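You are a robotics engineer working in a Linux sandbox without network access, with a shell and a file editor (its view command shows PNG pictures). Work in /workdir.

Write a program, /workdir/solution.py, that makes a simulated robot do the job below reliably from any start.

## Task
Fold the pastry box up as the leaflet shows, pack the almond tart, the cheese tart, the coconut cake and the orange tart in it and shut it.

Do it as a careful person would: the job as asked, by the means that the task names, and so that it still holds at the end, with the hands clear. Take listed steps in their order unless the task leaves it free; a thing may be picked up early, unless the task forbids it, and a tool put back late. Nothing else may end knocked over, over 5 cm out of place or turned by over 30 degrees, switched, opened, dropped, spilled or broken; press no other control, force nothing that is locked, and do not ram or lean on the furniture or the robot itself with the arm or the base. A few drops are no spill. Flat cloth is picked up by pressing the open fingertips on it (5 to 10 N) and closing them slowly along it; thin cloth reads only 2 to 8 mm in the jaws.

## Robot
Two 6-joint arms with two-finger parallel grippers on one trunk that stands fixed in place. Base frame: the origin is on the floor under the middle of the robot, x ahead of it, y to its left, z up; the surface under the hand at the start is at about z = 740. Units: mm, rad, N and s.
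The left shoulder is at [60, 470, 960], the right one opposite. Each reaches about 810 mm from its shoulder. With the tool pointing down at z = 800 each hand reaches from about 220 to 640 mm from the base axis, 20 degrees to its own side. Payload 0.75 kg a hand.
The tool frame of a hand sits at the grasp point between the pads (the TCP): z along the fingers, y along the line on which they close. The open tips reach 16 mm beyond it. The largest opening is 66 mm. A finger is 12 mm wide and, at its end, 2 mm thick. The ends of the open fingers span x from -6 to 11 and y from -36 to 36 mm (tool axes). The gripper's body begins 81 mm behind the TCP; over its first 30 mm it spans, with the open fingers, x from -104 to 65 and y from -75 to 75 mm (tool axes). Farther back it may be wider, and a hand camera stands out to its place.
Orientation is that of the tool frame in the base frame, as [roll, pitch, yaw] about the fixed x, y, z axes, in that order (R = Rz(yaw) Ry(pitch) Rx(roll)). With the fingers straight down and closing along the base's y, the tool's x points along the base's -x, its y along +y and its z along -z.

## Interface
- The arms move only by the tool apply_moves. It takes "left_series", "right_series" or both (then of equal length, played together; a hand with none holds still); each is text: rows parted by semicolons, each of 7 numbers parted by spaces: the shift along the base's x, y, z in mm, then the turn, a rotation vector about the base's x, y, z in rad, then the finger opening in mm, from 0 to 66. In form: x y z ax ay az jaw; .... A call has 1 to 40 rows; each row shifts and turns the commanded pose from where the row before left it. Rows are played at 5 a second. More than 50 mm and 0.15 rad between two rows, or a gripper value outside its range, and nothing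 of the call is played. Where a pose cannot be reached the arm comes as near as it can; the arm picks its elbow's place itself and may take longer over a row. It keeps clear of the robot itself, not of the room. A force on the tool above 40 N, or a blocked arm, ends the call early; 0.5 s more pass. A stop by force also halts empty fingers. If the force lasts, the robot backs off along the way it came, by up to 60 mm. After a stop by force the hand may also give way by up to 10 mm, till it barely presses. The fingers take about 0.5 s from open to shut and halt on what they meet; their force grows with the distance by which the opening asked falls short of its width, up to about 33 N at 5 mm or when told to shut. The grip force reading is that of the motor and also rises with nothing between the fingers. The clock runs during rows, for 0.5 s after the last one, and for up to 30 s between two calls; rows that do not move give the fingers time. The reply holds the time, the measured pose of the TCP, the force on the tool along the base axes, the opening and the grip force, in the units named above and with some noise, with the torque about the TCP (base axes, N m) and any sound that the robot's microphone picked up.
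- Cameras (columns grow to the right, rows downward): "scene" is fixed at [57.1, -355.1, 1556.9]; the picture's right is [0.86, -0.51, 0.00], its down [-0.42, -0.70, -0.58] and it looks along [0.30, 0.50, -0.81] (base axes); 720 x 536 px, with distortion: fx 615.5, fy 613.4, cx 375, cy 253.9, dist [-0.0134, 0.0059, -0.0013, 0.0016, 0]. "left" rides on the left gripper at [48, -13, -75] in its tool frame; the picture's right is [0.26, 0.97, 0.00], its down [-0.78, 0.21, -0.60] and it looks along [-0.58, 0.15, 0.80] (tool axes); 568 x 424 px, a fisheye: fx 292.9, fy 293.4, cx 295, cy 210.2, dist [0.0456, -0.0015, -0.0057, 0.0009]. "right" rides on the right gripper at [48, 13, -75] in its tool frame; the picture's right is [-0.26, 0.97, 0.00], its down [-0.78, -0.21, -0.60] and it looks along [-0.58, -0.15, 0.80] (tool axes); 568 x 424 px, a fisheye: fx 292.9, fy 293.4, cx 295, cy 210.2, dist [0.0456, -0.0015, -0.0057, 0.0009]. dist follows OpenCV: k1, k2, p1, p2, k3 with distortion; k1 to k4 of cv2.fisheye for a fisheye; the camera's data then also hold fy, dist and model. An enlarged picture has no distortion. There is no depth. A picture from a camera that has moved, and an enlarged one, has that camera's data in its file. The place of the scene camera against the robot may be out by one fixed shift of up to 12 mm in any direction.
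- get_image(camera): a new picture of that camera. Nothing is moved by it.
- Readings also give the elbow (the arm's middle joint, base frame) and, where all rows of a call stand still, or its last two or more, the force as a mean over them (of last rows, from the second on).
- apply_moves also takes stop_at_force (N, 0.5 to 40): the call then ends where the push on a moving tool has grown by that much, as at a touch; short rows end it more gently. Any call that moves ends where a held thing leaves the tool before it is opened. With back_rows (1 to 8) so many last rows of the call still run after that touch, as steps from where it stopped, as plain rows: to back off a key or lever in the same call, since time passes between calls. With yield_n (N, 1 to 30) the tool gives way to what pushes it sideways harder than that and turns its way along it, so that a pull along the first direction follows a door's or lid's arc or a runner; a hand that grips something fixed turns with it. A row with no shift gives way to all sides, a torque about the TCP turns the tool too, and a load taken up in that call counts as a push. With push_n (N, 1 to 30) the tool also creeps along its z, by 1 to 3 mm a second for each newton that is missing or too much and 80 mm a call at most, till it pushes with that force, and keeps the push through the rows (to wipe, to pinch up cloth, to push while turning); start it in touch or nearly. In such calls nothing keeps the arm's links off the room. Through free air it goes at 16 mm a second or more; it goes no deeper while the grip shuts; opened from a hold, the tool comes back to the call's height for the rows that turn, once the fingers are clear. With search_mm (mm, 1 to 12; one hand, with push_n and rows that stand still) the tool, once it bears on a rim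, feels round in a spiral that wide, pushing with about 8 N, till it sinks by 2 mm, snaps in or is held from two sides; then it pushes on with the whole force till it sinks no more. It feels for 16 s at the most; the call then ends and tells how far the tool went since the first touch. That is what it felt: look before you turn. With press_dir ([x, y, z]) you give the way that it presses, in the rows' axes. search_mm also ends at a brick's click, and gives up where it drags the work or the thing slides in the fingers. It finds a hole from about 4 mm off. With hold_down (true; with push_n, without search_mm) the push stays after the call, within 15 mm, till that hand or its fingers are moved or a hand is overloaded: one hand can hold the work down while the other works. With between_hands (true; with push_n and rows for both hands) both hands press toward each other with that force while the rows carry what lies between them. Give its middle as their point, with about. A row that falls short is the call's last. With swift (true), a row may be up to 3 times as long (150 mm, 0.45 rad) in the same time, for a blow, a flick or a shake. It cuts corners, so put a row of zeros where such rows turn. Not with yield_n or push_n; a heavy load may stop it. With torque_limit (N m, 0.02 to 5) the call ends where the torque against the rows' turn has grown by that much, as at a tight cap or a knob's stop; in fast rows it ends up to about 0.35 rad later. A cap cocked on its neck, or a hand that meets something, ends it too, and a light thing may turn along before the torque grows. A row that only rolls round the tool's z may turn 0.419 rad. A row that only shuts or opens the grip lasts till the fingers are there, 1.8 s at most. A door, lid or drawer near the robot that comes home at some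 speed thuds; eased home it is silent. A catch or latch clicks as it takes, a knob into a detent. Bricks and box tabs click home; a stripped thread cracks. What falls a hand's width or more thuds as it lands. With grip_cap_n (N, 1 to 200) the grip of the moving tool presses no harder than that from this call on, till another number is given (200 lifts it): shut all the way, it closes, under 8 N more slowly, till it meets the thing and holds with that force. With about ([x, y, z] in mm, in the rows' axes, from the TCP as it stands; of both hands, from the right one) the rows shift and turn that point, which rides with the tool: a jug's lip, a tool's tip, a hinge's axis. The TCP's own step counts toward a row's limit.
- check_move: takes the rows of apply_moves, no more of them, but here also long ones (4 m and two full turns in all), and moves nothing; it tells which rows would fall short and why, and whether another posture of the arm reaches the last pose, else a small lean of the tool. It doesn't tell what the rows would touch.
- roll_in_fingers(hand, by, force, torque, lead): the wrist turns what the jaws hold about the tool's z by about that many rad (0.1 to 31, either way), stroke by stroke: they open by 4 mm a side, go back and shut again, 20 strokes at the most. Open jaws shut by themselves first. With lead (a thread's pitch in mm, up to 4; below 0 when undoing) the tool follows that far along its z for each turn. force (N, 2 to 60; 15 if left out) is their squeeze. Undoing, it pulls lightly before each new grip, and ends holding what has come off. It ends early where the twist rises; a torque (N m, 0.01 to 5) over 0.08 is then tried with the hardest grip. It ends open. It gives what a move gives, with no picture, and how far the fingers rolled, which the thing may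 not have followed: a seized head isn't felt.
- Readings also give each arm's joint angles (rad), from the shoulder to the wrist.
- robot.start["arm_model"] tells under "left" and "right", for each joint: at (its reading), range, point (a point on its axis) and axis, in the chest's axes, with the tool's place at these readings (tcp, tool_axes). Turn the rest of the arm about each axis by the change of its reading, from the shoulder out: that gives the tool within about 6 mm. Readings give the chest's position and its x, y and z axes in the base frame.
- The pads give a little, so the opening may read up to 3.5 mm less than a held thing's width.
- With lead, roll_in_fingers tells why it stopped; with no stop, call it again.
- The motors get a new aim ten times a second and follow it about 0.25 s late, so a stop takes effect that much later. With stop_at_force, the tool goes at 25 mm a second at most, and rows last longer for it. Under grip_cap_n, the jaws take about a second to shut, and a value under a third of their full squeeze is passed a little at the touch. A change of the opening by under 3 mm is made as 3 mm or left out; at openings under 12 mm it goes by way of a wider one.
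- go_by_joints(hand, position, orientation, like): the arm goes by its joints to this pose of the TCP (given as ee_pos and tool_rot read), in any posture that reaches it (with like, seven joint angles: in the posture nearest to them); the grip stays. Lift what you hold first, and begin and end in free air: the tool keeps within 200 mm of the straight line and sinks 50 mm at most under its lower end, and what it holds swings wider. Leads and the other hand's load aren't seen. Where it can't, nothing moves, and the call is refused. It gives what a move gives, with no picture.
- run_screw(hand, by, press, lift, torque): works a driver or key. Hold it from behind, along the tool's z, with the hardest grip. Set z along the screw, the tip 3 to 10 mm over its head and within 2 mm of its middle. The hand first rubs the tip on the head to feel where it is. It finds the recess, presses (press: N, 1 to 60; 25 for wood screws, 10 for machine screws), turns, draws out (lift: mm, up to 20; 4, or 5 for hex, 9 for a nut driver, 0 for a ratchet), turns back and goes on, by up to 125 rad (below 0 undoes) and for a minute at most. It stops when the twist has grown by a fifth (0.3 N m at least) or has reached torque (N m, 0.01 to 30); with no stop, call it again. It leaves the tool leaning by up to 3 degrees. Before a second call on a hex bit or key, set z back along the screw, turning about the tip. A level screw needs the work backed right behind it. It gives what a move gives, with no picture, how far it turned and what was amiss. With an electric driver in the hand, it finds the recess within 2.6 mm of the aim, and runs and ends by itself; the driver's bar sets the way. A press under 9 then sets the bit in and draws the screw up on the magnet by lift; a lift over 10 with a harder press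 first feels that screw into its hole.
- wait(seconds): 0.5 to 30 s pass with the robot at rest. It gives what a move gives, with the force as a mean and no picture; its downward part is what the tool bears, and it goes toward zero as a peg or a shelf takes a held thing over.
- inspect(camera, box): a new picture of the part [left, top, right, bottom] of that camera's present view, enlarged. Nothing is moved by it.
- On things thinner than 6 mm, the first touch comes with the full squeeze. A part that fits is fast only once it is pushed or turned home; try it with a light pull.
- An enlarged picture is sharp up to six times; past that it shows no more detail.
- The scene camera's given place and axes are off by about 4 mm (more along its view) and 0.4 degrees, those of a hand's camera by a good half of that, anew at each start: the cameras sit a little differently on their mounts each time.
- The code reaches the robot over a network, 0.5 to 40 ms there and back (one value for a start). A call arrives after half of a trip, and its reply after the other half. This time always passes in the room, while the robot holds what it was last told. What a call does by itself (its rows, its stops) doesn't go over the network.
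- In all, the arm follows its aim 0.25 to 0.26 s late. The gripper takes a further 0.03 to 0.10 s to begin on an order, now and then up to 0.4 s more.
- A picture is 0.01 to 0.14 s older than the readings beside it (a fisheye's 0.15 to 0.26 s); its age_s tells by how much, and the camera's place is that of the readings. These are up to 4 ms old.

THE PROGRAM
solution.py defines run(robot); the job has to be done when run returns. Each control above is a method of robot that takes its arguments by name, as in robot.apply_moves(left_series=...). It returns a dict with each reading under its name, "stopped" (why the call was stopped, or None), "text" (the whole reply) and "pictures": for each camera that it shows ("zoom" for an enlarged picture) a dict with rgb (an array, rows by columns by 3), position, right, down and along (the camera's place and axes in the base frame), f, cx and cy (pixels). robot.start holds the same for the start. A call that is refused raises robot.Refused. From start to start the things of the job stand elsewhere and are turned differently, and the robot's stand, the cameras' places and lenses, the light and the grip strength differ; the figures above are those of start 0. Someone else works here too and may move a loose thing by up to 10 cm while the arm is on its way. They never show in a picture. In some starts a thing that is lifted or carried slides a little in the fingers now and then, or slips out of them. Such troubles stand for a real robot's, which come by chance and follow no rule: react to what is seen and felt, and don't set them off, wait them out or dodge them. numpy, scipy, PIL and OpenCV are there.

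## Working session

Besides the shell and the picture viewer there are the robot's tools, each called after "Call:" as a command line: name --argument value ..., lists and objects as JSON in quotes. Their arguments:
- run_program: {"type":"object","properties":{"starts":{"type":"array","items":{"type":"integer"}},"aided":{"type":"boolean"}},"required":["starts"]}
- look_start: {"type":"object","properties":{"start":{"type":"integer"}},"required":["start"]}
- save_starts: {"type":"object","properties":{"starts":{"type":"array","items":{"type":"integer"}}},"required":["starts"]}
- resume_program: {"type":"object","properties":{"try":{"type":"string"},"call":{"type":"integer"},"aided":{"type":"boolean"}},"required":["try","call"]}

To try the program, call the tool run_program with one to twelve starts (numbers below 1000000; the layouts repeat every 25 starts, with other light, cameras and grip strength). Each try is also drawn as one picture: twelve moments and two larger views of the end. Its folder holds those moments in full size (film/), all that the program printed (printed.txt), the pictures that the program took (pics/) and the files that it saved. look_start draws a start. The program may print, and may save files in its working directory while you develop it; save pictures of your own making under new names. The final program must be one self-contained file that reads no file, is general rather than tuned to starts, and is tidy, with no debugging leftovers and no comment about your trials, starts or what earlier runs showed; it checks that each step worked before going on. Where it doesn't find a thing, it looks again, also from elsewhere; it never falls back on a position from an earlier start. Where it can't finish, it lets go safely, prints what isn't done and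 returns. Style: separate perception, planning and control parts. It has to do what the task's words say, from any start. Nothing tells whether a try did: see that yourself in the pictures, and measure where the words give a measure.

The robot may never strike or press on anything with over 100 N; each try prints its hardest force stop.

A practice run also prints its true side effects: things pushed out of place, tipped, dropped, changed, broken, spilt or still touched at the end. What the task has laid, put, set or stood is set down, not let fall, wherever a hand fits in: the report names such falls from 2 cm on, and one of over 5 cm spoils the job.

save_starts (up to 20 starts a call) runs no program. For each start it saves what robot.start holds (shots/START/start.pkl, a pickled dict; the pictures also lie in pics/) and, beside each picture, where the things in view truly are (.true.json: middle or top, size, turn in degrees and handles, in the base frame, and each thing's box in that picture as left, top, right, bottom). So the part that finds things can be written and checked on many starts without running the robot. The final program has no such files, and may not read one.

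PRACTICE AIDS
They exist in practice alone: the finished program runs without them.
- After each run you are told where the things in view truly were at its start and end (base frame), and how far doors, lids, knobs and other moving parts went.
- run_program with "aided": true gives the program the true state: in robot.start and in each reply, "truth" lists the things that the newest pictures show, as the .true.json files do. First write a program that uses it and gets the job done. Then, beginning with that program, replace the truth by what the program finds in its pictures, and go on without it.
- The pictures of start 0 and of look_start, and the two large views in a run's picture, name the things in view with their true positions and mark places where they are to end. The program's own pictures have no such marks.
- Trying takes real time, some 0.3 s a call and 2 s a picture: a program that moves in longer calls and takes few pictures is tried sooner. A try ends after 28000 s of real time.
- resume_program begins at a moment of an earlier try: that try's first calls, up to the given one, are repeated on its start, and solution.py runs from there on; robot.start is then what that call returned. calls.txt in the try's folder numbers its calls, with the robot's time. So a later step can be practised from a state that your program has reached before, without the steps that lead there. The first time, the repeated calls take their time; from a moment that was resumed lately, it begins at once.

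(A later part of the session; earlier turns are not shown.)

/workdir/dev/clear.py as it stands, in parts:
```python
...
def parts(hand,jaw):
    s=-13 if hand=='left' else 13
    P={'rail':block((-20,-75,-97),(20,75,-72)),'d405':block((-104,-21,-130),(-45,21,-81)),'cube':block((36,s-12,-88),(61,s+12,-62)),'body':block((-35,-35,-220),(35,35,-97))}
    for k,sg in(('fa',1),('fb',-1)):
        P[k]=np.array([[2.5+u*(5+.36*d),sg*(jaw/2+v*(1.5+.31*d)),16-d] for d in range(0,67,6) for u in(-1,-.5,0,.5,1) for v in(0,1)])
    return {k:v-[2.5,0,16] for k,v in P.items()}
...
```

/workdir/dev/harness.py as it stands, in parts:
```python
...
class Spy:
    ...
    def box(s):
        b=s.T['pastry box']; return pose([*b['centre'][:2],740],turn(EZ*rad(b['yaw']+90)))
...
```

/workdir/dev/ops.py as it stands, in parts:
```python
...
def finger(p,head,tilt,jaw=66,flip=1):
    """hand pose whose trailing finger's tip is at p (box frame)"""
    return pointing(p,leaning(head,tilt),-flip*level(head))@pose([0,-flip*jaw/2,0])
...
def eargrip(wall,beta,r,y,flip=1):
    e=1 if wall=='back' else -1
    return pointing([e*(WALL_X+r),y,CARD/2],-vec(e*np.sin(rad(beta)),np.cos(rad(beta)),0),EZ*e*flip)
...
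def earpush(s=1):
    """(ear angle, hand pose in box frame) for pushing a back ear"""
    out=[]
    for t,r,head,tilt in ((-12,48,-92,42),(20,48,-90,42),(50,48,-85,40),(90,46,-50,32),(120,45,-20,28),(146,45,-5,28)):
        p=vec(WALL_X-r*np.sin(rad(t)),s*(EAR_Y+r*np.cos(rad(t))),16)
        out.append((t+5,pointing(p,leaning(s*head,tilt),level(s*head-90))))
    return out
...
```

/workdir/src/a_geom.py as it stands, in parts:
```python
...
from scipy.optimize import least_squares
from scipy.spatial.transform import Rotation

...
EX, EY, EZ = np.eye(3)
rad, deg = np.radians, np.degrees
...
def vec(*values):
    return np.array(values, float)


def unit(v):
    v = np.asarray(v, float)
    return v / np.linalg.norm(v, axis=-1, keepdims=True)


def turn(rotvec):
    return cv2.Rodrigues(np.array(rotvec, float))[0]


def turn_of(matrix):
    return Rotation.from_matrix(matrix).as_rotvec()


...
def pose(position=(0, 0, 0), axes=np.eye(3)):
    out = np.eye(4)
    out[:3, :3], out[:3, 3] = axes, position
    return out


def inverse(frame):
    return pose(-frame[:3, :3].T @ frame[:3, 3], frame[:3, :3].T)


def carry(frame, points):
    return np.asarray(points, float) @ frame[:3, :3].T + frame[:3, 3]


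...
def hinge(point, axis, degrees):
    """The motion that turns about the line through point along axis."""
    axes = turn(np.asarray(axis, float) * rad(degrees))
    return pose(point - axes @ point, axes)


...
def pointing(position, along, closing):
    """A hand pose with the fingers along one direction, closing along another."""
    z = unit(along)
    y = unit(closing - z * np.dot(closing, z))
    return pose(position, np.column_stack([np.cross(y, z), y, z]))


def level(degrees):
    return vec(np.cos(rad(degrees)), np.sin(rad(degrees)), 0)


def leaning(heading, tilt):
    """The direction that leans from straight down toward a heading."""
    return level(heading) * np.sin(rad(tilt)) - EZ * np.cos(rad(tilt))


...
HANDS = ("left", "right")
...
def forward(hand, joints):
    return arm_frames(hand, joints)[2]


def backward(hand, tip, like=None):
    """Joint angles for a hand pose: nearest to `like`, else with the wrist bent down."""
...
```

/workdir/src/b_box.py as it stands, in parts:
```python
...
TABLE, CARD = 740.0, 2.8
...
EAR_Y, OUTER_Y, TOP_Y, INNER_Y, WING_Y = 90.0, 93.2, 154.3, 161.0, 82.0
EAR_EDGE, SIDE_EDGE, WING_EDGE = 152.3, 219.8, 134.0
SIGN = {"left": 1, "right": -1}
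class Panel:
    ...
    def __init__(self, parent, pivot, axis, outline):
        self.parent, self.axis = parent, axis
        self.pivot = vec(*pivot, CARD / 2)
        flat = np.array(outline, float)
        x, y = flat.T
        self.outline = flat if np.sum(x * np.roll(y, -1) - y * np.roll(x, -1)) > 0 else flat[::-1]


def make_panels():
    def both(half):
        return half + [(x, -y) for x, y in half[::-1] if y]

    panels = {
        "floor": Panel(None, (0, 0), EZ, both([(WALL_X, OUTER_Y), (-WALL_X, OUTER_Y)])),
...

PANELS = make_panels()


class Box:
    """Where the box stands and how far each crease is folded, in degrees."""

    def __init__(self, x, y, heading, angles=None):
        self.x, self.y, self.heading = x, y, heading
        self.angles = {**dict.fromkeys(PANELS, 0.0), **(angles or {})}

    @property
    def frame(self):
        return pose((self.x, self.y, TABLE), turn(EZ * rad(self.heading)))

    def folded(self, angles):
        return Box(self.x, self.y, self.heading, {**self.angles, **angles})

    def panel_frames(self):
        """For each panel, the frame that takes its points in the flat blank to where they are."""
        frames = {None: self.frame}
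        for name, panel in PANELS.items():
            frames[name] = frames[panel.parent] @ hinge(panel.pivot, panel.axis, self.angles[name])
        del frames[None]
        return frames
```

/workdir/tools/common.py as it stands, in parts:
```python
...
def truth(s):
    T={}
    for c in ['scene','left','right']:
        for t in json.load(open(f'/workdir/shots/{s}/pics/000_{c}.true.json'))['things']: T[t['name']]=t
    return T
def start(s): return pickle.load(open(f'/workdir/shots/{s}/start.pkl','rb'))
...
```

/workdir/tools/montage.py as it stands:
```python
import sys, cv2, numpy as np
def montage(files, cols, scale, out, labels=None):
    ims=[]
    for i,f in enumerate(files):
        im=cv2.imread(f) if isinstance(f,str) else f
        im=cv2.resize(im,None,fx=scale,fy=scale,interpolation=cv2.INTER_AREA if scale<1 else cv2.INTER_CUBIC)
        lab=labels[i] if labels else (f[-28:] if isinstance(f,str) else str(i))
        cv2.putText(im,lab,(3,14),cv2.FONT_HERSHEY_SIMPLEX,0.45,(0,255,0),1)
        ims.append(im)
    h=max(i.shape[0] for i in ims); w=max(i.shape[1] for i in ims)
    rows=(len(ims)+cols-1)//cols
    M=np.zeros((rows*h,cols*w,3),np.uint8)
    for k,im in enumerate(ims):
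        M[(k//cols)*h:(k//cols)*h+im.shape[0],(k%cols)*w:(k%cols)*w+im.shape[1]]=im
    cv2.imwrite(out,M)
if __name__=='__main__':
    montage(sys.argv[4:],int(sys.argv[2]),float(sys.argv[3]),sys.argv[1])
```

```bash
cd /workdir
cat dev/flatfit.py dev/calfit.py tools/common.py; ls shots/3 shots/3/pics; cat shots/3/pics/000_left.json
```

```text
import sys; sys.path[:0]=['/workdir/tools','/workdir/dev']
from lib0 import *
import common as C, cv2
from scipy.optimize import least_squares
from scipy import ndimage as ndi
half=[(310.5,0),(310.5,58),(308,67.5),(301,75),(291,77.6),(256.6,77.6),(256.6,82.5),(250,82.5),(232.5,134),(186,134),(157,115),(143,104),(134.5,92.5),(130.5,82),(127.6,82),(127.6,90.3),(125.7,90.3),(123.4,127.4),(110,152.3),(73.7,152.3),(70,149),(68.2,149),(68.2,154.4),(64,154.4),(61.2,219.8),(0,219.8)]
half+=[(-61.2,219.8),(-64,154.4),(-68.2,154.4),(-68.2,149),(-70,149),(-73.7,152.3),(-110,152.3),(-123.4,127.4),(-125.7,90.3),(-127.2,90.3),(-127.2,10.5),(-120,7.5),(-116.7,0)]
OUT=np.array(half+[(x,-y) for x,y in half[-2:0:-1]])
def samples(poly,step=3,sign=1):
    P=[];N=[];I=[]
    for i,(a,b) in enumerate(zip(poly,np.roll(poly,-1,0))):
        L=np.linalg.norm(b-a)
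        if L<7: continue
        n=int((L-3)//step)+1; d=(b-a)/L
        for t in np.linspace(2,L-2,n): P.append(a+d*t); N.append(sign*np.array([d[1],-d[0]])); I.append(i)
    return np.array(P),np.array(N),np.array(I)
P2,N2,I2=samples(OUT)
k=~((abs(P2[:,1])>219)&(abs(abs(P2[:,0])-35)<16)); P2,N2,I2=P2[k],N2[k],I2[k]
def withpose(p,x,about):
    q=dict(p); R=rv(x[3:6]); q['position']=about+R@(np.array(p['position'])-about)+x[:3]
    for k in('right','down','along'): q[k]=R@np.array(p[k])
    return q
def fitcam(p,c,ang,about,draw=None,ztop=742.8,x0=None,ranges=(40,30,20,12,8,5,4,3)):
    R=Rz(ang); P=np.c_[P2,np.zeros(len(P2))]@R.T+[c[0],c[1],ztop]; N=np.c_[N2,np.zeros(len(P2))]@R.T
    im=cv2.GaussianBlur(p['rgb'].astype(np.float32),(0,0),0.7); L=im.mean(2); ch=(im[...,0]-im[...,2])/(L+40)
    dark=cv2.dilate(cv2.erode((L<55).astype(np.uint8),np.ones((5,5))),np.ones((11,11)))
    x=np.zeros(6) if x0 is None else x0; H,W=L.shape
    for rg in ranges:
        q=withpose(p,x,about); uv=C.project(q,P); T=np.cross([0,0,1],N); t=C.project(q,P+T)-uv; t/=np.linalg.norm(t,axis=1)[:,None]
        n=np.c_[t[:,1],-t[:,0]]; n*=np.sign(((C.project(q,P+N)-uv)*n).sum(1))[:,None]
        st=1 if rg>8 else .25; s=np.arange(-rg-4,rg+4.01,st); S=(uv[:,None]+n[:,None]*s[None,:,None]).astype(np.float32)
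        g=lambda I,sg: ndi.gaussian_filter1d(cv2.remap(I,S[...,0],S[...,1],cv2.INTER_LINEAR,borderMode=cv2.BORDER_REPLICATE),sg/st,axis=1,order=1)/st
        sc=np.maximum(-g(ch,2),0)*400 if rg>8 else np.abs(g(L,.5))+np.maximum(-g(ch,.5),0)*150
        if rg>8: sc*=1-cv2.remap(dark,S[...,0],S[...,1],cv2.INTER_NEAREST)
        sc[:,abs(s)>rg]=0; j=sc.argmax(1); m=uv+n*s[j][:,None]
        ok=(sc.max(1)>3)&(m[:,0]>4)&(m[:,0]<W-5)&(m[:,1]>4)&(m[:,1]<H-5)
        ok[ok]&=dark[m[ok,1].astype(int),m[ok,0].astype(int)]==0
        f=lambda x: np.r_[((C.project(withpose(p,x,about),P[ok])-m[ok])*n[ok]).sum(1),x[:3]/40*rg/3,x[3:]/.3*rg/3]
        r=least_squares(f,x,loss='cauchy',f_scale=rg/6,x_scale=[1,1,1,.005,.005,.005]); x=r.x
    res=f(x)[:-6]
    if draw is not None:
        v=p['rgb'][:,:,::-1].copy()
        for a in C.project(withpose(p,x,about),P): cv2.circle(v,(int(round(a[0])),int(round(a[1]))),1,(0,0,255),-1)
        draw.append(v)
    sd=np.sqrt(np.diag(np.linalg.inv(r.jac.T@r.jac)))
    return x,np.median(abs(res)),(abs(res)<1).sum(),sd
if __name__=='__main__':
    import glob; from montage import montage
    run='/workdir/runs/004_start3'; log=[l for l in pickle.load(open(run+'/log.pkl','rb')) if l[1]!='go']
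    fs=sorted(glob.glob(run+'/pics/*.png'))[3:]; dr=[]; out=[]
    for f,l in list(zip(fs,log))[:28]:
        h=l[1]; p=C.loadpic(f); tcp=np.array(l[3][h+'_ee_pos']); x,md,n,sd=fitcam(p,(355.7,138),D(14.6),tcp,dr)
        q=np.delete(l[3][h+'_joint angles'],2); _,Rt,pts,ax=fk(h,q,True)
        J=np.array([np.r_[np.cross(a,tcp-o),a] for o,a in zip(pts,ax)]).T
        print(h,x[:3],np.degrees(x[3:]),'tool',Rt.T@x[:3],np.degrees(Rt.T@x[3:]),'%.2f'%md,n,'q',np.degrees(q).round(),'dq',np.degrees(np.linalg.solve(J,x)))
        out.append((h,q,x,n,l[2][h],l[3],sd))
    pickle.dump(out,open('/tmp/cal.pkl','wb'))
    montage(dr,6,0.5,'/tmp/m1.png')
import sys; sys.path[:0]=['/workdir/tools','/workdir/dev']
from lib0 import *
from scipy.optimize import least_squares
out=[o for o in pickle.load(open('/tmp/cal.pkl','rb')) if o[3]>120]
def grav(h,q):
    p,R,pts,ax=fk(h,q,True); ms=[(0.8,(pts[1]+pts[2])/2,1),(0.7,(pts[2]+pts[3])/2,2),(0.9,pts[3]+R[:,2]*85-R[:,0]*10,5)]
    return np.array([sum(np.cross(c-pts[i],[0,0,-9.81*m])@ax[i]/1000 for m,c,k in ms if k>=i) for i in range(6)])
def pred(h,q,t,mode):
    g=grav(h,q); dq=t[:6]+(t[12:18]*g if mode>0 else 0)+(t[18:24]*np.tanh(g/.05) if mode>1 else 0)
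    p0,R0=fk(h,q); p,R=fk(h,q+D(dq)); p=p+R@t[6:9]; R=R@rv(D(t[9:12]))
    return np.r_[p-p0,np.degrees(rlog(R@R0.T))]
for mode in (0,2):
  def res(T):
    r=[]
    for h,q,x,n,cmd,rd,sd in out:
        t=T[:24] if h=='left' else T[24:48]; p0=fk(h,q)[0]
        b=np.r_[T[48:51]+np.cross([0,0,D(T[51])],p0-[356,138,0]),0,0,T[51]]
        r.append((pred(h,q,t,mode)-b-np.r_[x[:3],np.degrees(x[3:])])*[1,1,1,3,3,3])
    pr=np.tile(np.r_[[3]*6,[2]*3,[.25]*3,[.5]*6,[.5]*6],2)
    return np.r_[np.ravel(r),T[:48]/pr*.6,T[48:]/[.5,.5,1,.3]*.6]
  r=least_squares(res,np.zeros(52)); np.set_printoptions(precision=2)
  print(mode,r.x[:24],r.x[24:48],r.x[48:],sep='\n'); e=r.fun[:6*len(out)].reshape(-1,6)/[1,1,1,3,3,3]; print(e.std(0))
np.set_printoptions(precision=1)
for o,a in zip(out,e): print(o[0],a,grav(o[0],o[1]))
import json,pickle,glob,numpy as np,cv2
def truth(s):
    T={}
    for c in ['scene','left','right']:
        for t in json.load(open(f'/workdir/shots/{s}/pics/000_{c}.true.json'))['things']: T[t['name']]=t
    return T
def start(s): return pickle.load(open(f'/workdir/shots/{s}/start.pkl','rb'))
def loadpic(f):
    p=json.load(open(f.replace('.png','.json'))); p['rgb']=cv2.imread(f)[:,:,::-1].copy(); return p
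def project(p,X):
    X=np.asarray(X,float); R=np.array([p['right'],p['down'],p['along']],float)
    c=(X-np.array(p['position'],float))@R.T
    x,y,z=c[...,0],c[...,1],c[...,2]
    m=p.get('model')
    if m=='fisheye':
        r=np.hypot(x,y)+1e-9; th=np.arctan2(r,z); k=p['dist']; t2=th*th
        d=th*(1+t2*(k[0]+t2*(k[1]+t2*(k[2]+t2*k[3])))); a,b=x/r*d,y/r*d
    else:
        a,b=x/z,y/z
        if m=='radial':
            k1,k2,p1,p2,k3=p['dist']; r2=a*a+b*b; g=1+r2*(k1+r2*(k2+r2*k3))
            a,b=a*g+2*p1*a*b+p2*(r2+2*a*a),b*g+p1*(r2+2*b*b)+2*p2*a*b
    return np.stack([p['f']*a+p['cx'],p.get('fy',p['f'])*b+p['cy']],-1)
def ortho(p,c,ang,xr,yr,res,z):
    xs=np.arange(xr[1],xr[0],-res); ys=np.arange(yr[1],yr[0],-res)
    X,Y=np.meshgrid(xs,ys,indexing='ij'); ca,sa=np.cos(ang),np.sin(ang)
    P=np.stack([c[0]+ca*X-sa*Y,c[1]+sa*X+ca*Y,np.full(X.shape,float(z))],-1)
    uv=project(p,P).astype(np.float32)
    return cv2.remap(p['rgb'],uv[...,0],uv[...,1],cv2.INTER_CUBIC)
shots/3:
pics
start.pkl

shots/3/pics:
000_left.json
000_left.png
000_left.true.json
000_right.json
000_right.png
000_right.true.json
000_scene.json
000_scene.png
000_scene.true.json
{"position": [240.5, 19.8, 1119.5], "right": [-0.2521, 0.9676, 0.0162], "down": [0.7825, 0.1939, 0.5916], "along": [0.5693, 0.1619, -0.8061], "f": 292.9, "cx": 295.0, "cy": 210.2, "fy": 293.4, "dist": [0.0456, -0.0015, -0.0057, 0.0009], "model": "fisheye", "age_s": 0.222}
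```

```bash
cd /workdir; python3 tools/montage.py /tmp/m1.png 5 0.5 $(for s in 0 1 2 4 5 6 7 8 9 10 11 12 13 14 15; do echo shots/$s/pics/000_left.png; done)
```

```text
(no output)
```

View /tmp/m1.png

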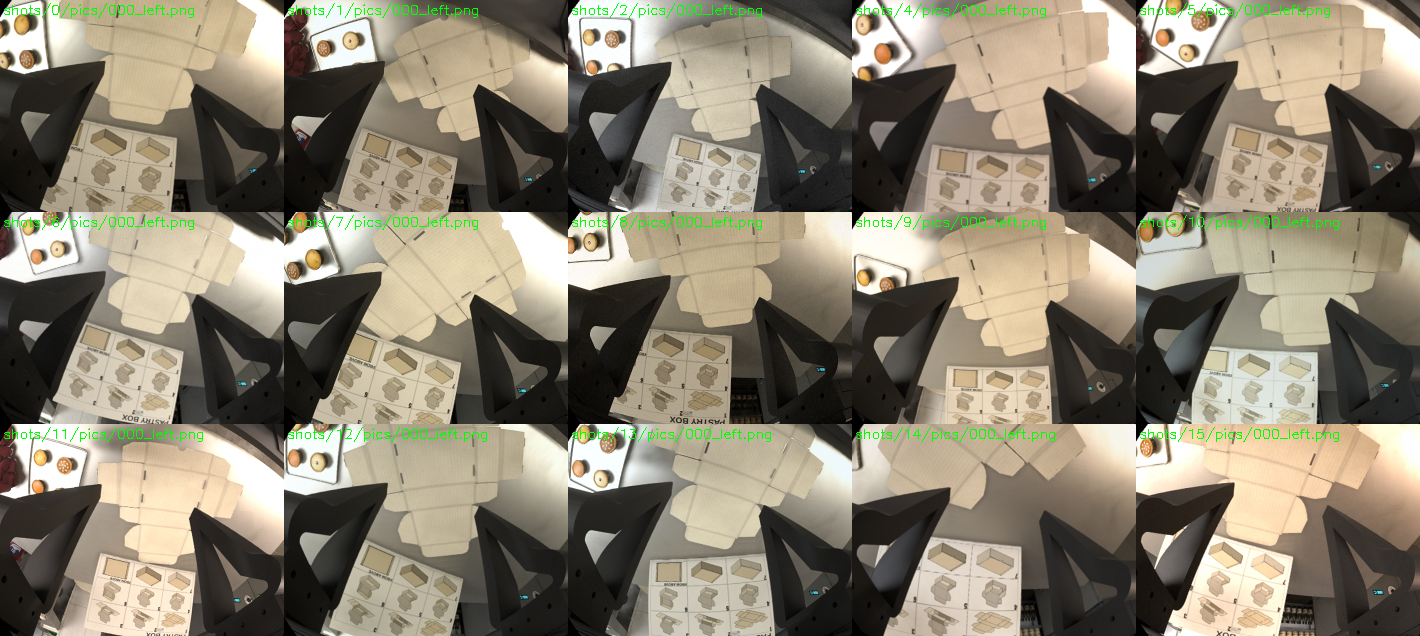

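```bash
cd /workdir; python3 tools/montage.py /tmp/m1.png 4 0.5 $(for s in 0 1 2 4 5 6 7 8 9 10 11 14; do echo shots/$s/pics/000_scene.png; done); python3 - <<'E'
import sys; sys.path.insert(0,'tools')
from common import *
np.set_printoptions(precision=0,suppress=True,linewidth=200)
for s in range(25):
    st=start(s); T=truth(s); b=T['pastry box']; t=T['small baking tray']
    print(s,np.array(b['centre'][:2]),b['yaw']+90,'tray',np.array(t['centre'][:2]),t['yaw'],'L',np.array(st['left_ee_pos']),'R',np.array(st['right_ee_pos']),'cam',np.array(st['pictures']['scene']['position']),[ (k,[int(x) for x in v['centre'][:2]]) for k,v in T.items() if 'box' not in k and 'tart' not in k and 'cake' not in k and 'tray' not in k and 'centre' in v])
print({k:v for k,v in st['pictures']['left'].items() if k!='rgb'})
E
```

```text
Traceback (most recent call last):
  File "<stdin>", line 5, in <module>
KeyError: 'small baking tray'
```

View /tmp/m1.png

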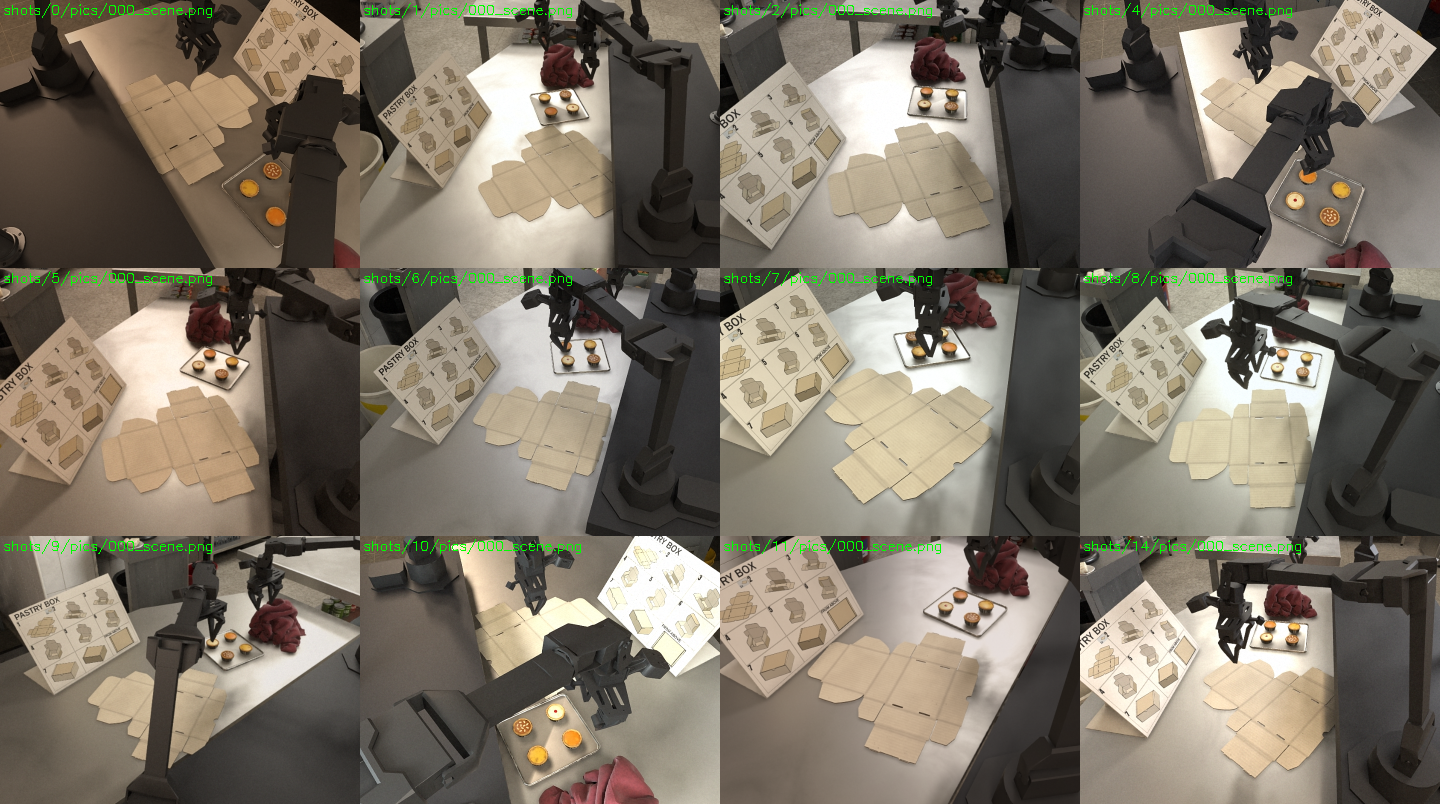

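```bash
cd /workdir; cat > src/c1_views.py <<'E'
# ---------------------------------------------------------------------------
# Perception: pictures and the edges in them
# ---------------------------------------------------------------------------

EDGE_WAYS = 12


def nudge(values):
    return pose(values[:3], turn(values[3:]))


class View:
    """One picture: its lens, its place as read and as it truly is (frame), and its edges."""

    def __init__(self, picture, camera, joints=None):
        self.camera, self.joints = camera, joints
        self.read = pose(picture["position"], np.column_stack([picture[k] for k in ("right", "down", "along")]))
        self.frame = self.read
        self.focal = vec(picture["f"], picture.get("fy") or picture["f"])
        self.centre = vec(picture["cx"], picture["cy"])
        self.fisheye, self.bend = picture.get("model") == "fisheye", picture.get("dist")
        self.rgb = cv2.GaussianBlur(np.asarray(picture["rgb"], np.float32), (0, 0), 0.7)
        light = self.rgb.mean(2)
        warmth = (self.rgb[..., 0] - self.rgb[..., 2]) / (light + 40)
        self.shade = np.dstack([np.log(light + 25), 1.5 * cv2.GaussianBlur(warmth, (0, 0), 0.8)])
        dark = (light < 0.36 * min(np.percentile(light, 75), 190)).astype(np.uint8)
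        self.blind = cv2.dilate(cv2.erode(dark, np.ones((7, 7))), np.ones((15, 15)))
        self.blind[:4] = self.blind[-4:] = self.blind[:, :4] = self.blind[:, -4:] = 1
        self.maps = {}

    def project(self, points):
        x, y, z = np.moveaxis(carry(inverse(self.frame), points), -1, 0)
        if self.fisheye:
            out = np.hypot(x, y) + 1e-9
            angle = np.minimum(np.arctan2(out, z), 1.5)
            scale = angle * np.polyval([*self.bend[::-1], 1], angle * angle) / out
            x, y = x * scale, y * scale
        else:
            x, y = x / np.maximum(z, 1), y / np.maximum(z, 1)
            if self.bend is not None:
                k1, k2, p1, p2, k3 = self.bend
                rr = np.minimum(x * x + y * y, 2)
                scale = 1 + rr * (k1 + rr * (k2 + rr * k3)) + 2 * p1 * y + 2 * p2 * x
                x, y = x * scale + p2 * rr, y * scale + p1 * rr
        return np.stack([x, y], -1) * self.focal + self.centre

    def cells(self, pixels):
        height, width = self.blind.shape
        return (np.clip(pixels[..., 1] + 0.5, 0, height - 1).astype(int),
                np.clip(pixels[..., 0] + 0.5, 0, width - 1).astype(int))

    def scale(self, point):
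        """Pixels for each millimetre at a point."""
        return self.focal[0] / np.linalg.norm(point - self.frame[:3, 3], axis=-1)

    def edge_map(self, spread):
        """For each direction of an edge, how surely one runs within `spread` pixels of each pixel."""
        spread = int(round(spread))
        if spread not in self.maps:
            du, dv = (cv2.Scharr(self.shade, -1, *way) / 32 for way in ((1, 0), (0, 1)))
            total = (du * du + dv * dv).sum(2) + 1e-9
            strength = total / (total + 0.015 ** 2)
            disc = cv2.getStructuringElement(cv2.MORPH_ELLIPSE, (2 * spread + 1,) * 2)
            layers = []
            for way in np.arange(EDGE_WAYS) * np.pi / EDGE_WAYS:
                across = ((dv * np.float32(np.cos(way)) - du * np.float32(np.sin(way))) ** 2).sum(2) / total
                layer = cv2.dilate(cv2.GaussianBlur(strength * across ** 8, (0, 0), 1), disc)
                layers.append(cv2.GaussianBlur(layer, (0, 0), 0.3 + 0.6 * spread))
            self.maps[spread] = np.array(layers) - np.mean(layers, 0)
        return self.maps[spread]

    def support(self, points, tangents, spread):
        """How surely the picture shows an edge at each of these points, and whether it shows the point at all."""
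        pixels = self.project(points)
        du, dv = np.moveaxis(self.project(points + tangents) - pixels, -1, 0)
        way = np.rint(np.arctan2(dv, du) / np.pi * EDGE_WAYS).astype(int) % EDGE_WAYS
        rows, columns = self.cells(pixels)
        shown = self.blind[rows, columns] == 0
        return self.edge_map(spread)[way, rows, columns] * shown, shown


class Edges:
    """Points along the edges of the panels, in the flat blank."""

    def __init__(self, panel, crease, points, tangents):
        self.panel, self.crease, self.points, self.tangents = panel, crease, points, tangents

    def part(self, keep):
        return Edges(self.panel[keep], self.crease[keep], self.points[keep], self.tangents[keep])

    def placed(self, box):
        frames = box.stacked_frames()[self.panel]
        return (np.einsum("nij,nj->ni", frames[:, :3, :3], self.points) + frames[:, :3, 3],
                np.einsum("nij,nj->ni", frames[:, :3, :3], self.tangents))


def make_edges(step=4.0):
    rows = []
    for index, (name, panel) in enumerate(PANELS.items()):
        joined = [other for other in NAMES[1:] if name in (other, PANELS[other].parent)]
        for a, b in zip(panel.outline, np.roll(panel.outline, -1, 0)):
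            length, tangent = np.linalg.norm(b - a), vec(*unit(b - a), 0)
            crease = [NAMES.index(other) for other in joined if abs(tangent @ PANELS[other].axis) > 0.999
                      and abs(np.cross(tangent, vec(*a, 0) - PANELS[other].pivot)[2]) < 0.1]
            for along in np.linspace(2.5, length - 2.5, int((length - 4) / step) + 1) if length > 8 else ():
                rows.append((index, crease[0] if crease else 0, vec(*a, CARD / 2) + tangent * along, tangent))
    edges = Edges(*map(np.array, zip(*rows)))
    x, y, _ = np.abs(edges.points.T)
    return edges.part((y < SIDE_EDGE - 1) | (np.abs(x - TAB_X) > 16))


EDGES = make_edges()


def edges_in_sight(view, box, panels=NAMES):
    """The edges of these panels that no other panel hides from a view."""
    bent = np.abs([box.angles[name] for name in NAMES]) > 30
    edges = EDGES.part(((EDGES.crease == 0) | bent[EDGES.crease]) & np.isin(NAMES, panels)[EDGES.panel])
    backs = np.linalg.inv(box.stacked_frames())
    eyes = (backs @ view.frame[:, 3])[:, :3]
    sight = unit(eyes[edges.panel] - edges.points)
    rim_shows = (np.cross(edges.tangents, EZ) * sight).sum(1) > 0
    edges.points[:, 2] += np.sign(sight[:, 2]) * np.where(rim_shows & (edges.crease == 0), 0.25, 0.5) * CARD
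    points = edges.placed(box)[0]
    clear = np.abs((edges.tangents * sight).sum(1)) < 0.95
    for index, (back, eye) in enumerate(zip(backs, eyes)):
        local = carry(back, points)
        depth = local[:, 2] - CARD / 2
        share = depth / (local[:, 2] - eye[2] + 1e-9)
        hit = local + share[:, None] * (eye - local)
        clear &= (edges.panel == index) | (share < 1e-4) | (share > 1) | (PANELS[NAMES[index]].outside(hit) > 0.5)
    return edges.part(clear)


class Match:
    """The box's edges, each paired with the strongest edge of a picture within reach (in pixels) across it."""

    def __init__(self, view, box, reach, panels=NAMES):
        edges = edges_in_sight(view, box, panels)
        edges = edges.part(view.blind[view.cells(view.project(edges.placed(box)[0]))] == 0)
        points, tangents = edges.placed(box)
        pixels = view.project(points)
        along = unit(view.project(points + tangents) - pixels + 1e-9)
        across = along[:, ::-1] * (1, -1)
        step = max(0.2, reach / 25)
        offsets = np.arange(-reach - 3, reach + 3, step)
        line = pixels[:, None] + across[:, None] * offsets[:, None]
        strength = np.zeros(line.shape[:2])
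        if len(line):
            profile = np.mean([cv2.remap(view.shade, np.float32(line + k * along[:, None]), None, cv2.INTER_LINEAR,
                                         borderMode=cv2.BORDER_REPLICATE) for k in (-1.5, 0, 1.5)], 0)
            slope = ndimage.gaussian_filter1d(profile, max(0.6 / step, 1), axis=1, order=1) / step
            strength = np.linalg.norm(slope, axis=2) * (view.blind[view.cells(line)] == 0)
        peak = (strength >= np.roll(strength, 1, 1)) & (strength > np.roll(strength, -1, 1)) & (strength > 0.01)
        merit = peak * np.minimum(strength, 0.08) * np.maximum(0, 1 - 0.6 * (offsets / reach) ** 2)
        merit[:, np.abs(offsets) > reach] = 0
        found = merit.max(1) > 0
        self.view, self.expected, self.edges, self.across = view, edges.panel, edges.part(found), across[found]
        self.pixels = line[np.arange(len(line)), merit.argmax(1)][found]

    def misses(self, box):
        return ((self.view.project(self.edges.placed(box)[0]) - self.pixels) * self.across).sum(1)


def solve(misses, start, prior, spread, tolerance, rounds=4):
    """The values that make the misses small, outliers aside, and lie near the prior, by the measure of spread."""
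    values = np.array(start, float)
    for _ in range(rounds):
        now = misses(values) / tolerance
        slopes = np.array([misses(values + step) / tolerance - now for step in np.diag(spread) * 1e-4]) / 1e-4
        weighted = slopes / (1 + now * now) ** 1.5
        normal = weighted @ slopes.T + 4 * np.eye(len(values))
        values -= spread * np.linalg.solve(normal, weighted @ now + 4 * (values - prior) / spread)
    return values
E
cat > src/c2_find_box.py <<'E'
# ---------------------------------------------------------------------------
# Perception: the box, and the calibration that its flat blank gives
# ---------------------------------------------------------------------------

def likely_places(views, box, shift, swing, count=4, step=7.0):
    """The places within a shift (mm) and a swing (degrees) of the box's where the pictures most look like it."""
    shifts = np.arange(-shift, shift + 1, step)
    grid = np.stack(np.meshgrid(shifts, shifts, [0], indexing="ij"), -1)
    swings = np.arange(-swing, swing + 1, 2.5)
    scores = np.zeros((len(swings), len(shifts), len(shifts)))
    middle = box.frame[:3, 3]
    for view in views:
        points, tangents = edges_in_sight(view, box).placed(box)
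        some = slice(None, None, 1 + len(points) // 110)
        for score, angle in zip(scores, swings):
            motion = hinge(middle, EZ, angle)
            score += view.support(carry(motion, points[some]) + grid, tangents[some] @ motion[:3, :3].T,
                                  0.6 * step * view.scale(middle))[0].mean(2)
    peaks = np.argwhere(scores == ndimage.maximum_filter(scores, 5))
    peaks = peaks[np.argsort(-scores[tuple(peaks.T)])[:count]]
    return [box.at(box.x + shifts[i], box.y + shifts[j], box.heading + swings[k]) for k, i, j in peaks]


def fit_view(view, box, shift, swing):
    """Place a view by the flat blank alone. Gives its match, or None if it does not show the blank."""
    given, middle = view.frame, pose(box.frame[:3, 3])
    spread, best = vec(30, 30, 20, 0.07, 0.07, 0.1), (0, None, given)
    for place in likely_places([view], box, shift, swing, step=10.0):
        start, values = box.frame @ inverse(place.frame) @ given, np.zeros(6)

        def misses(values):
            view.frame = middle @ nudge(values) @ inverse(middle) @ start
            return match.misses(box)

        view.frame = start
        for reach in (16, 12, 8, 5, 3, 2.5):
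            match = Match(view, box, reach)
            values = solve(misses, values, 0, spread, reach / 4, rounds=3)
            hits = np.sum(np.abs(misses(values)) < 1)
        if hits > max(best[0], 110, 0.5 * len(match.expected)):
            best = hits, match, view.frame
        if hits > max(200, 0.65 * len(match.expected)):
            break
    _, match, view.frame = best
    return match


class Calibration:
    """How the joints differ from their motors' readings, and the cameras from their given places."""

    SPREAD = np.concatenate([rad([1.2, 1.2, 1.2, 3, 1.2, 3])] * 2 + [vec(2, 2, 2.5, *rad([0.25] * 3))] * 2
                            + [vec(7, 7, 9, *rad([0.4] * 3))])

    def __init__(self, values=np.zeros(30)):
        rows = np.reshape(values, (5, 6))
        self.offsets = dict(zip(HANDS, rows))
        self.mounts = dict(zip((*HANDS, "scene"), rows[2:]))

    def place(self, view):
        view.frame = view.read @ nudge(self.mounts[view.camera])
        if view.joints is not None:
            true = forward(view.camera, view.joints + self.offsets[view.camera])
            view.frame = true @ inverse(forward(view.camera, view.joints)) @ view.frame
        return view


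def calibrate(matches, box):
    """The calibration and the blank's place that agree with all matches, and the typical miss in each, in pixels."""
    seen = [inverse(match.view.frame) @ box.frame for match in matches]
    corners = vec((0, 150, 0), (0, -150, 0), (200, 0, 0), (-100, 0, 0))

    def corner_misses(values):
        calibration, frame = Calibration(values[3:]), box.at(*values[:3]).frame
        return np.ravel([carry(calibration.place(match.view).frame @ local, corners) - carry(frame, corners)
                         for match, local in zip(matches, seen)])

    def edge_misses(values):
        calibration, blank = Calibration(values[3:]), box.at(*values[:3])
        for match in matches:
            calibration.place(match.view)
        return [match.misses(blank) for match in matches]

    values = prior = np.concatenate([(box.x, box.y, box.heading), np.zeros(30)])
    spread = np.concatenate([(50, 50, 20), Calibration.SPREAD])
    for tolerance in (20, 8, 3):
        values = solve(corner_misses, values, prior, spread * tolerance, tolerance)
    values = solve(lambda values: np.concatenate(edge_misses(values)), values, prior, spread, 3.0, rounds=5)
    typical = np.array([np.percentile(np.abs(misses), 60) for misses in edge_misses(values)])
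    return Calibration(values[3:]), box.at(*values[:3]), typical
E
python3 - <<'E'
s=open('/workdir/src/b_box.py').read()
s=s.replace("EAR_EDGE, SIDE_EDGE, WING_EDGE = 152.3, 219.8, 134.0","EAR_EDGE, SIDE_EDGE, WING_EDGE, TAB_X = 152.3, 219.8, 134.0, 35.0")
s=s.replace("""else flat[::-1]

""","""else flat[::-1]
        self.sides = ConvexHull(flat).equations

    def outside(self, points):
        \"\"\"About how far points of the flat blank lie outside this panel; below zero within it.\"\"\"
        return (points[..., :2] @ self.sides[:, :2].T + self.sides[:, 2]).max(-1)

""")
s=s.replace("PANELS = make_panels()\n","PANELS = make_panels()\nNAMES = list(PANELS)\n")
i=s.index("class Box:")
s=s[:i]+'''class Box:
    """Where the box stands and how far each crease is folded, in degrees."""

    def __init__(self, x, y, heading, angles=None):
        self.x, self.y, self.heading = x, y, heading
        self.angles = {**dict.fromkeys(PANELS, 0.0), **(angles or {})}
        self.frame = pose((x, y, TABLE), turn(EZ * rad(heading)))
        self.frames = None

    def at(self, x, y, heading):
        return Box(x, y, heading, self.angles)

    def folded(self, angles):
        return Box(self.x, self.y, self.heading, {**self.angles, **angles})

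    def panel_frames(self):
        """For each panel, the frame that takes its points in the flat blank to where they are."""
        if self.frames is None:
            self.frames = {}
            for name, panel in PANELS.items():
                parent = self.frames.get(panel.parent, self.frame)
                self.frames[name] = parent @ hinge(panel.pivot, panel.axis, self.angles[name])
        return self.frames

    def stacked_frames(self):
        return np.array(list(self.panel_frames().values()))
'''
open('/workdir/src/b_box.py','w').write(s)
s=open('/workdir/src/a_geom.py').read()
s=s.replace("from scipy.spatial.transform","from scipy.spatial import ConvexHull\nfrom scipy.spatial.transform")
open('/workdir/src/a_geom.py','w').write(s)
s=open('/workdir/dev/harness.py').read()
s+='''
sys.path.insert(0,'/workdir/tools')
def overlay(view,box,match=None,k=1):
    v=cv2.resize(view.rgb[:,:,::-1].astype(np.uint8),None,fx=k,fy=k).copy()
    for a in view.project(edges_in_sight(view,box).placed(box)[0]):
        if np.abs(a).max()<3000: cv2.circle(v,tuple(np.rint((a+.5)*k-.5).astype(int).tolist()),1,(255,0,0) if view.blind[view.cells(a)] else (0,0,255),-1)
    return v
'''
open('/workdir/dev/harness.py','w').write(s)
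E
cat tools/montage.py; cat > /tmp/t1.py <<'E'
import sys; sys.path.insert(0,'/workdir/dev')
from harness import *
import common as C
for s in range(25):
    st=C.start(s); b=C.truth(s)['pastry box']; out=''
    for cam in ('scene','left'):
        t=time.time(); v=View(st['pictures'][cam],cam); g=Box(345,200,0)
        m=fit_view(v,g,180,50)
        if m is None: out+=' | %s none'%cam; continue
        f=v.read@inverse(v.frame)@g.frame; r=abs(m.misses(g))
        out+=' | %s %s h%.1f hits %d/%d med %.2f t%.1f'%(cam,f[:3,3]-[*b['centre'][:2],740],deg(np.arctan2(f[1,0],f[0,0]))-b['yaw']-90,(r<1).sum(),len(m.expected),np.median(r),time.time()-t)
    print(s,out)
E
python3 /tmp/t1.py
```

```text
import sys, cv2, numpy as np
def montage(files, cols, scale, out, labels=None):
    ims=[]
    for i,f in enumerate(files):
        im=cv2.imread(f) if isinstance(f,str) else f
        im=cv2.resize(im,None,fx=scale,fy=scale,interpolation=cv2.INTER_AREA if scale<1 else cv2.INTER_CUBIC)
        lab=labels[i] if labels else (f[-28:] if isinstance(f,str) else str(i))
        cv2.putText(im,lab,(3,14),cv2.FONT_HERSHEY_SIMPLEX,0.45,(0,255,0),1)
        ims.append(im)
    h=max(i.shape[0] for i in ims); w=max(i.shape[1] for i in ims)
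    rows=(len(ims)+cols-1)//cols
    M=np.zeros((rows*h,cols*w,3),np.uint8)
    for k,im in enumerate(ims):
        M[(k//cols)*h:(k//cols)*h+im.shape[0],(k%cols)*w:(k%cols)*w+im.shape[1]]=im
    cv2.imwrite(out,M)
if __name__=='__main__':
    montage(sys.argv[4:],int(sys.argv[2]),float(sys.argv[3]),sys.argv[1])
0  | scene [6.3 3.8 4.4] h-0.3 hits 371/472 med 0.31 t0.8 | left [ 5.6 -0.5 -4.9] h2.0 hits 249/264 med 0.28 t0.9
1  | scene [-7.5  4.7  8.2] h-0.3 hits 382/427 med 0.31 t1.0 | left [21.9  4.2  6.2] h-1.2 hits 307/374 med 0.27 t1.0
2  | scene [ 0.8 12.8 13. ] h-0.4 hits 432/481 med 0.29 t0.9 | left [-1.  -1.7 -3.6] h-0.6 hits 351/404 med 0.29 t0.9
3  | scene [ 4.9 -6.   9. ] h-0.5 hits 384/419 med 0.26 t0.8 | left [0.1 0.9 4.3] h4.9 hits 375/409 med 0.29 t0.9
4  | scene [ 4.1 -0.5 18.6] h-0.4 hits 287/395 med 0.38 t0.9 | left [ 9.  -9.6  1.4] h-3.1 hits 299/363 med 0.33 t0.9
5  | scene [ 0.2  6.  20.3] h0.0 hits 400/481 med 0.36 t0.8 | left [-18.   -0.3  -3.3] h-1.4 hits 350/411 med 0.29 t0.9
6  | scene [-13.1   2.8  10.5] h-0.1 hits 429/481 med 0.28 t0.8 | left [ 9.9 25.   1.2] h-1.5 hits 320/351 med 0.26 t0.9
7  | scene [-6.6  1.6 10.2] h0.8 hits 428/481 med 0.28 t0.9 | left [1.9 0.8 1. ] h-4.5 hits 278/305 med 0.27 t0.8
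8  | scene [-5.7  6.8  1.1] h0.1 hits 389/466 med 0.35 t0.8 | left [-5.  -8.5 -1.1] h5.2 hits 251/279 med 0.12 t0.8
9  | scene [-8.7  8.  11. ] h0.1 hits 350/433 med 0.32 t0.8 | left [  8.  -15.3   3.2] h-0.5 hits 343/387 med 0.26 t0.8
10  | scene [11.5 -9.8 17.1] h0.2 hits 230/354 med 0.50 t1.0 | left [-9.   4.8  5.3] h-2.4 hits 248/277 med 0.12 t0.9
11  | scene [ 5.2 -2.9  5.8] h-0.0 hits 439/481 med 0.30 t0.9 | left [5.1 9.4 4.6] h-2.9 hits 366/390 med 0.25 t0.8
12  | scene [-13.6  12.5   6.4] h-0.0 hits 379/428 med 0.28 t0.9 | left [-1.1 -0.3 -0.7] h-1.2 hits 295/320 med 0.29 t1.0
13  | scene [-10.9  -5.   16.9] h0.1 hits 303/460 med 0.35 t0.8 | left [-1.7 -3.8 -1.4] h0.2 hits 294/316 med 0.28 t0.9
14  | scene [-1.6  9.3 13.3] h-0.0 hits 372/413 med 0.46 t0.8 | left [ -5.9 -26.9   9.3] h3.5 hits 165/179 med 0.14 t0.9
15  | scene [-10.3  -0.2  10.7] h0.6 hits 356/392 med 0.32 t0.9 | left [-15.4   3.3   1.7] h0.9 hits 250/278 med 0.16 t0.9
16  | scene [ 1.8  2.8 14. ] h-0.1 hits 255/411 med 0.35 t0.9 | left [-8.9 -2.4  2.5] h-1.3 hits 328/349 med 0.28 t0.9
17  | scene [-9.5  0.9  5.9] h-0.6 hits 337/476 med 0.32 t0.8 | left [7.3 9.7 4.2] h-1.6 hits 276/301 med 0.28 t0.9
18  | scene [ 1.6 13.3  9.1] h-0.8 hits 382/455 med 0.36 t0.8 | left [-5.4  9.4  0.4] h1.5 hits 319/355 med 0.28 t0.9
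19  | scene [-0.7 -8.   2.9] h-0.3 hits 418/461 med 0.40 t0.9 | left [ -6.6 -14.5  -0.5] h1.9 hits 270/294 med 0.26 t0.8
20  | scene [-12.2   2.9  17. ] h-0.4 hits 337/385 med 0.32 t0.9 | left [20.5 -5.8  4.1] h-1.1 hits 343/370 med 0.29 t1.0
21  | scene [  2.2 -11.8   6.2] h-0.4 hits 373/419 med 0.31 t0.8 | left [ -3.1 -17.9  -3.4] h-0.3 hits 284/322 med 0.28 t0.8
22  | scene [ 8.7 -7.9  2.3] h0.3 hits 318/411 med 0.30 t0.7 | left [-4.2 -8.2  0.6] h1.6 hits 276/304 med 0.28 t0.9
23  | scene [ 8.4 10.2 17.4] h0.3 hits 281/475 med 0.47 t0.9 | left [ -7.8 -21.9   2.6] h-1.8 hits 279/328 med 0.23 t0.8
24  | scene [0.7 9.7 3.1] h0.2 hits 396/443 med 0.28 t0.8 | left [ -0.3 -20.4   1.9] h3.8 hits 225/259 med 0.26 t0.8
```

```bash
cd /workdir; cat > /tmp/t2.py <<'E'
import sys; sys.path.insert(0,'/workdir/dev')
from ops import *
from clear import parts
EYE={'left':vec(45.5,-13,-91),'right':vec(45.5,13,-91)}
def gaze(hand,target,swing,tilt,spin,dist):
    d=target-SHOULDER[hand]; h=deg(np.arctan2(d[1],d[0]))
    H=pointing(target,leaning(h+swing,tilt),level(h+90+spin))
    return H@pose(unit(EYE[hand])*dist-EYE[hand])
rng=np.random.default_rng(0)
def Jv(hand,q,T):
    def f(v):
        c=forward(hand,q+v[3:9])@pose(EYE[hand])@nudge(v[9:15]); c0=forward(hand,q)@pose(EYE[hand])
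        D=inverse(pose(T+[v[0],v[1],0],turn(EZ*v[2])))@c@inverse(c0)@pose(T); return np.r_[D[:3,3]/[.7,.7,1.1],turn_of(D[:3,:3])/rad(.2)]
    return np.array([f(e*1e-5) for e in np.eye(15)]).T/1e-5
def Jw(hand,q,T):
    def f(v): return carry(pose(T)@inverse(pose(T+[v[0],v[1],0],turn(EZ*v[2]))),forward(hand,q+v[3:9])[:3,3])-forward(hand,q)[:3,3]
    return np.array([f(e*1e-5) for e in np.eye(15)]).T/1e-5
for hand in HANDS:
    T=vec(370,200,740); Ts=[vec(x,y,740) for x in(320,425) for y in(60,345)]
    if hand=='left':
        B=Box(370,280,-20); W=[B.frame@finger([0,100,30],-90,t) for t in(0,45)]+[B.frame@p for _,p in earpush()[::2]]+[B.folded({'front':w,'left front ear':e}).panel_frames()['left front ear']@eargrip('front',38,27,115) for w,e in((0,56),(140,-20))]+[Box(290,300,-20,{'left back ear':56}).panel_frames()['left back ear']@eargrip('back',38,27,115)]
    else: W=[pointing([x,y,745],leaning(h,t),level(h+90+s)) for x,y,h,t,s in((400,-200,40,0,0),(400,-100,45,0,45),(350,100,60,20,0),(350,180,65,45,0))]
    JW=np.vstack([Jw(hand,backward(hand,w),T) for w in W]); cands=[]
    while len(cands)<250:
        c=(rng.integers(-12,12)*15,rng.integers(0,11)*5,rng.integers(-6,7)*15,rng.integers(28,46)*10); ok=True
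        for t in Ts:
            H=gaze(hand,t,*c)
            try: q=backward(hand,H)
            except Unreachable: ok=False;break
            w=carry(H,np.vstack(list(parts(hand,66).values()))); e=carry(H,EYE[hand])-t
            if np.any(q<JOINT_LOW+.2) or np.any(q>JOINT_HIGH-.2) or q[4]<.25 or q[2]<.5 or abs(q[3])>1.7 or abs(q[5])>2 or w[:,2].min()<920 or w[:,0].max()>t[0]+190+.5*(w[:,2].min()-920) or unit(e)[2]<(.72 if hand=='left' else .6) or w[:,0].min()<100: ok=False;break
        if ok: cands.append((c,Jv(hand,backward(hand,gaze(hand,T,*c)),T)))
    P0=np.diag(1/np.r_[5,5,.02,Calibration.SPREAD[:6],Calibration.SPREAD[12:18]]**2); sel=[]
    cost=lambda S: np.sqrt(np.trace(JW@np.linalg.inv(P0+sum(j.T@j for _,j in S))@JW.T)/len(W))
    for n in range(8 if hand=='left' else 6):
        sel.append(min([c for c in cands if all(c[0]!=d[0] for d in sel)],key=lambda c:cost(sel+[c]))); print(hand,[int(x) for x in sel[-1][0]],deg(backward(hand,gaze(hand,T,*sel[-1][0]))).round(),'%.2f'%cost(sel))
E
time python3 /tmp/t2.py
```

```text
left [-105, 30, -15, 390] [  7.  12.  92.  19.  99. -50.] 5.27
left [90, 35, -90, 350] [ 64.  13.  93. -32.  90. -62.] 3.02
left [-60, 45, 90, 400] [  5.  -0. 107.  45.  83.  51.] 1.88
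left [-30, 15, -45, 360] [ 14. -17. 132.  15.  58. -79.] 1.59
left [150, 5, 60, 320] [56. 17. 89. -1. 79. 75.] 1.37
left [-75, 50, 30, 450] [-14.   3. 107.  37. 104. -20.] 1.24
left [30, 25, -90, 350] [ 37. -22. 134. -15.  46. -88.] 1.14
left [-60, 40, 60, 360] [  9.  -9. 123.  42.  72.  19.] 1.07
right [-15, 40, 90, 400] [ 58.  16.  98. -11.  27. -93.] 5.54
right [45, 50, -45, 420] [44. 18. 99. 58. 56. -8.] 3.35
right [30, 40, -60, 440] [62. 11. 94. 31. 44. 40.] 2.55
right [-30, 30, 60, 450] [ 68.  10.  94. -20.  52. -48.] 2.29
right [30, 50, -60, 450] [ 56.   4. 115.  60.  34.   7.] 2.08
right [45, 45, -30, 450] [ 42.  13. 104.  52.  56. -27.] 1.89
real	0m53.493s
user	0m53.287s
sys	0m0.120s
```

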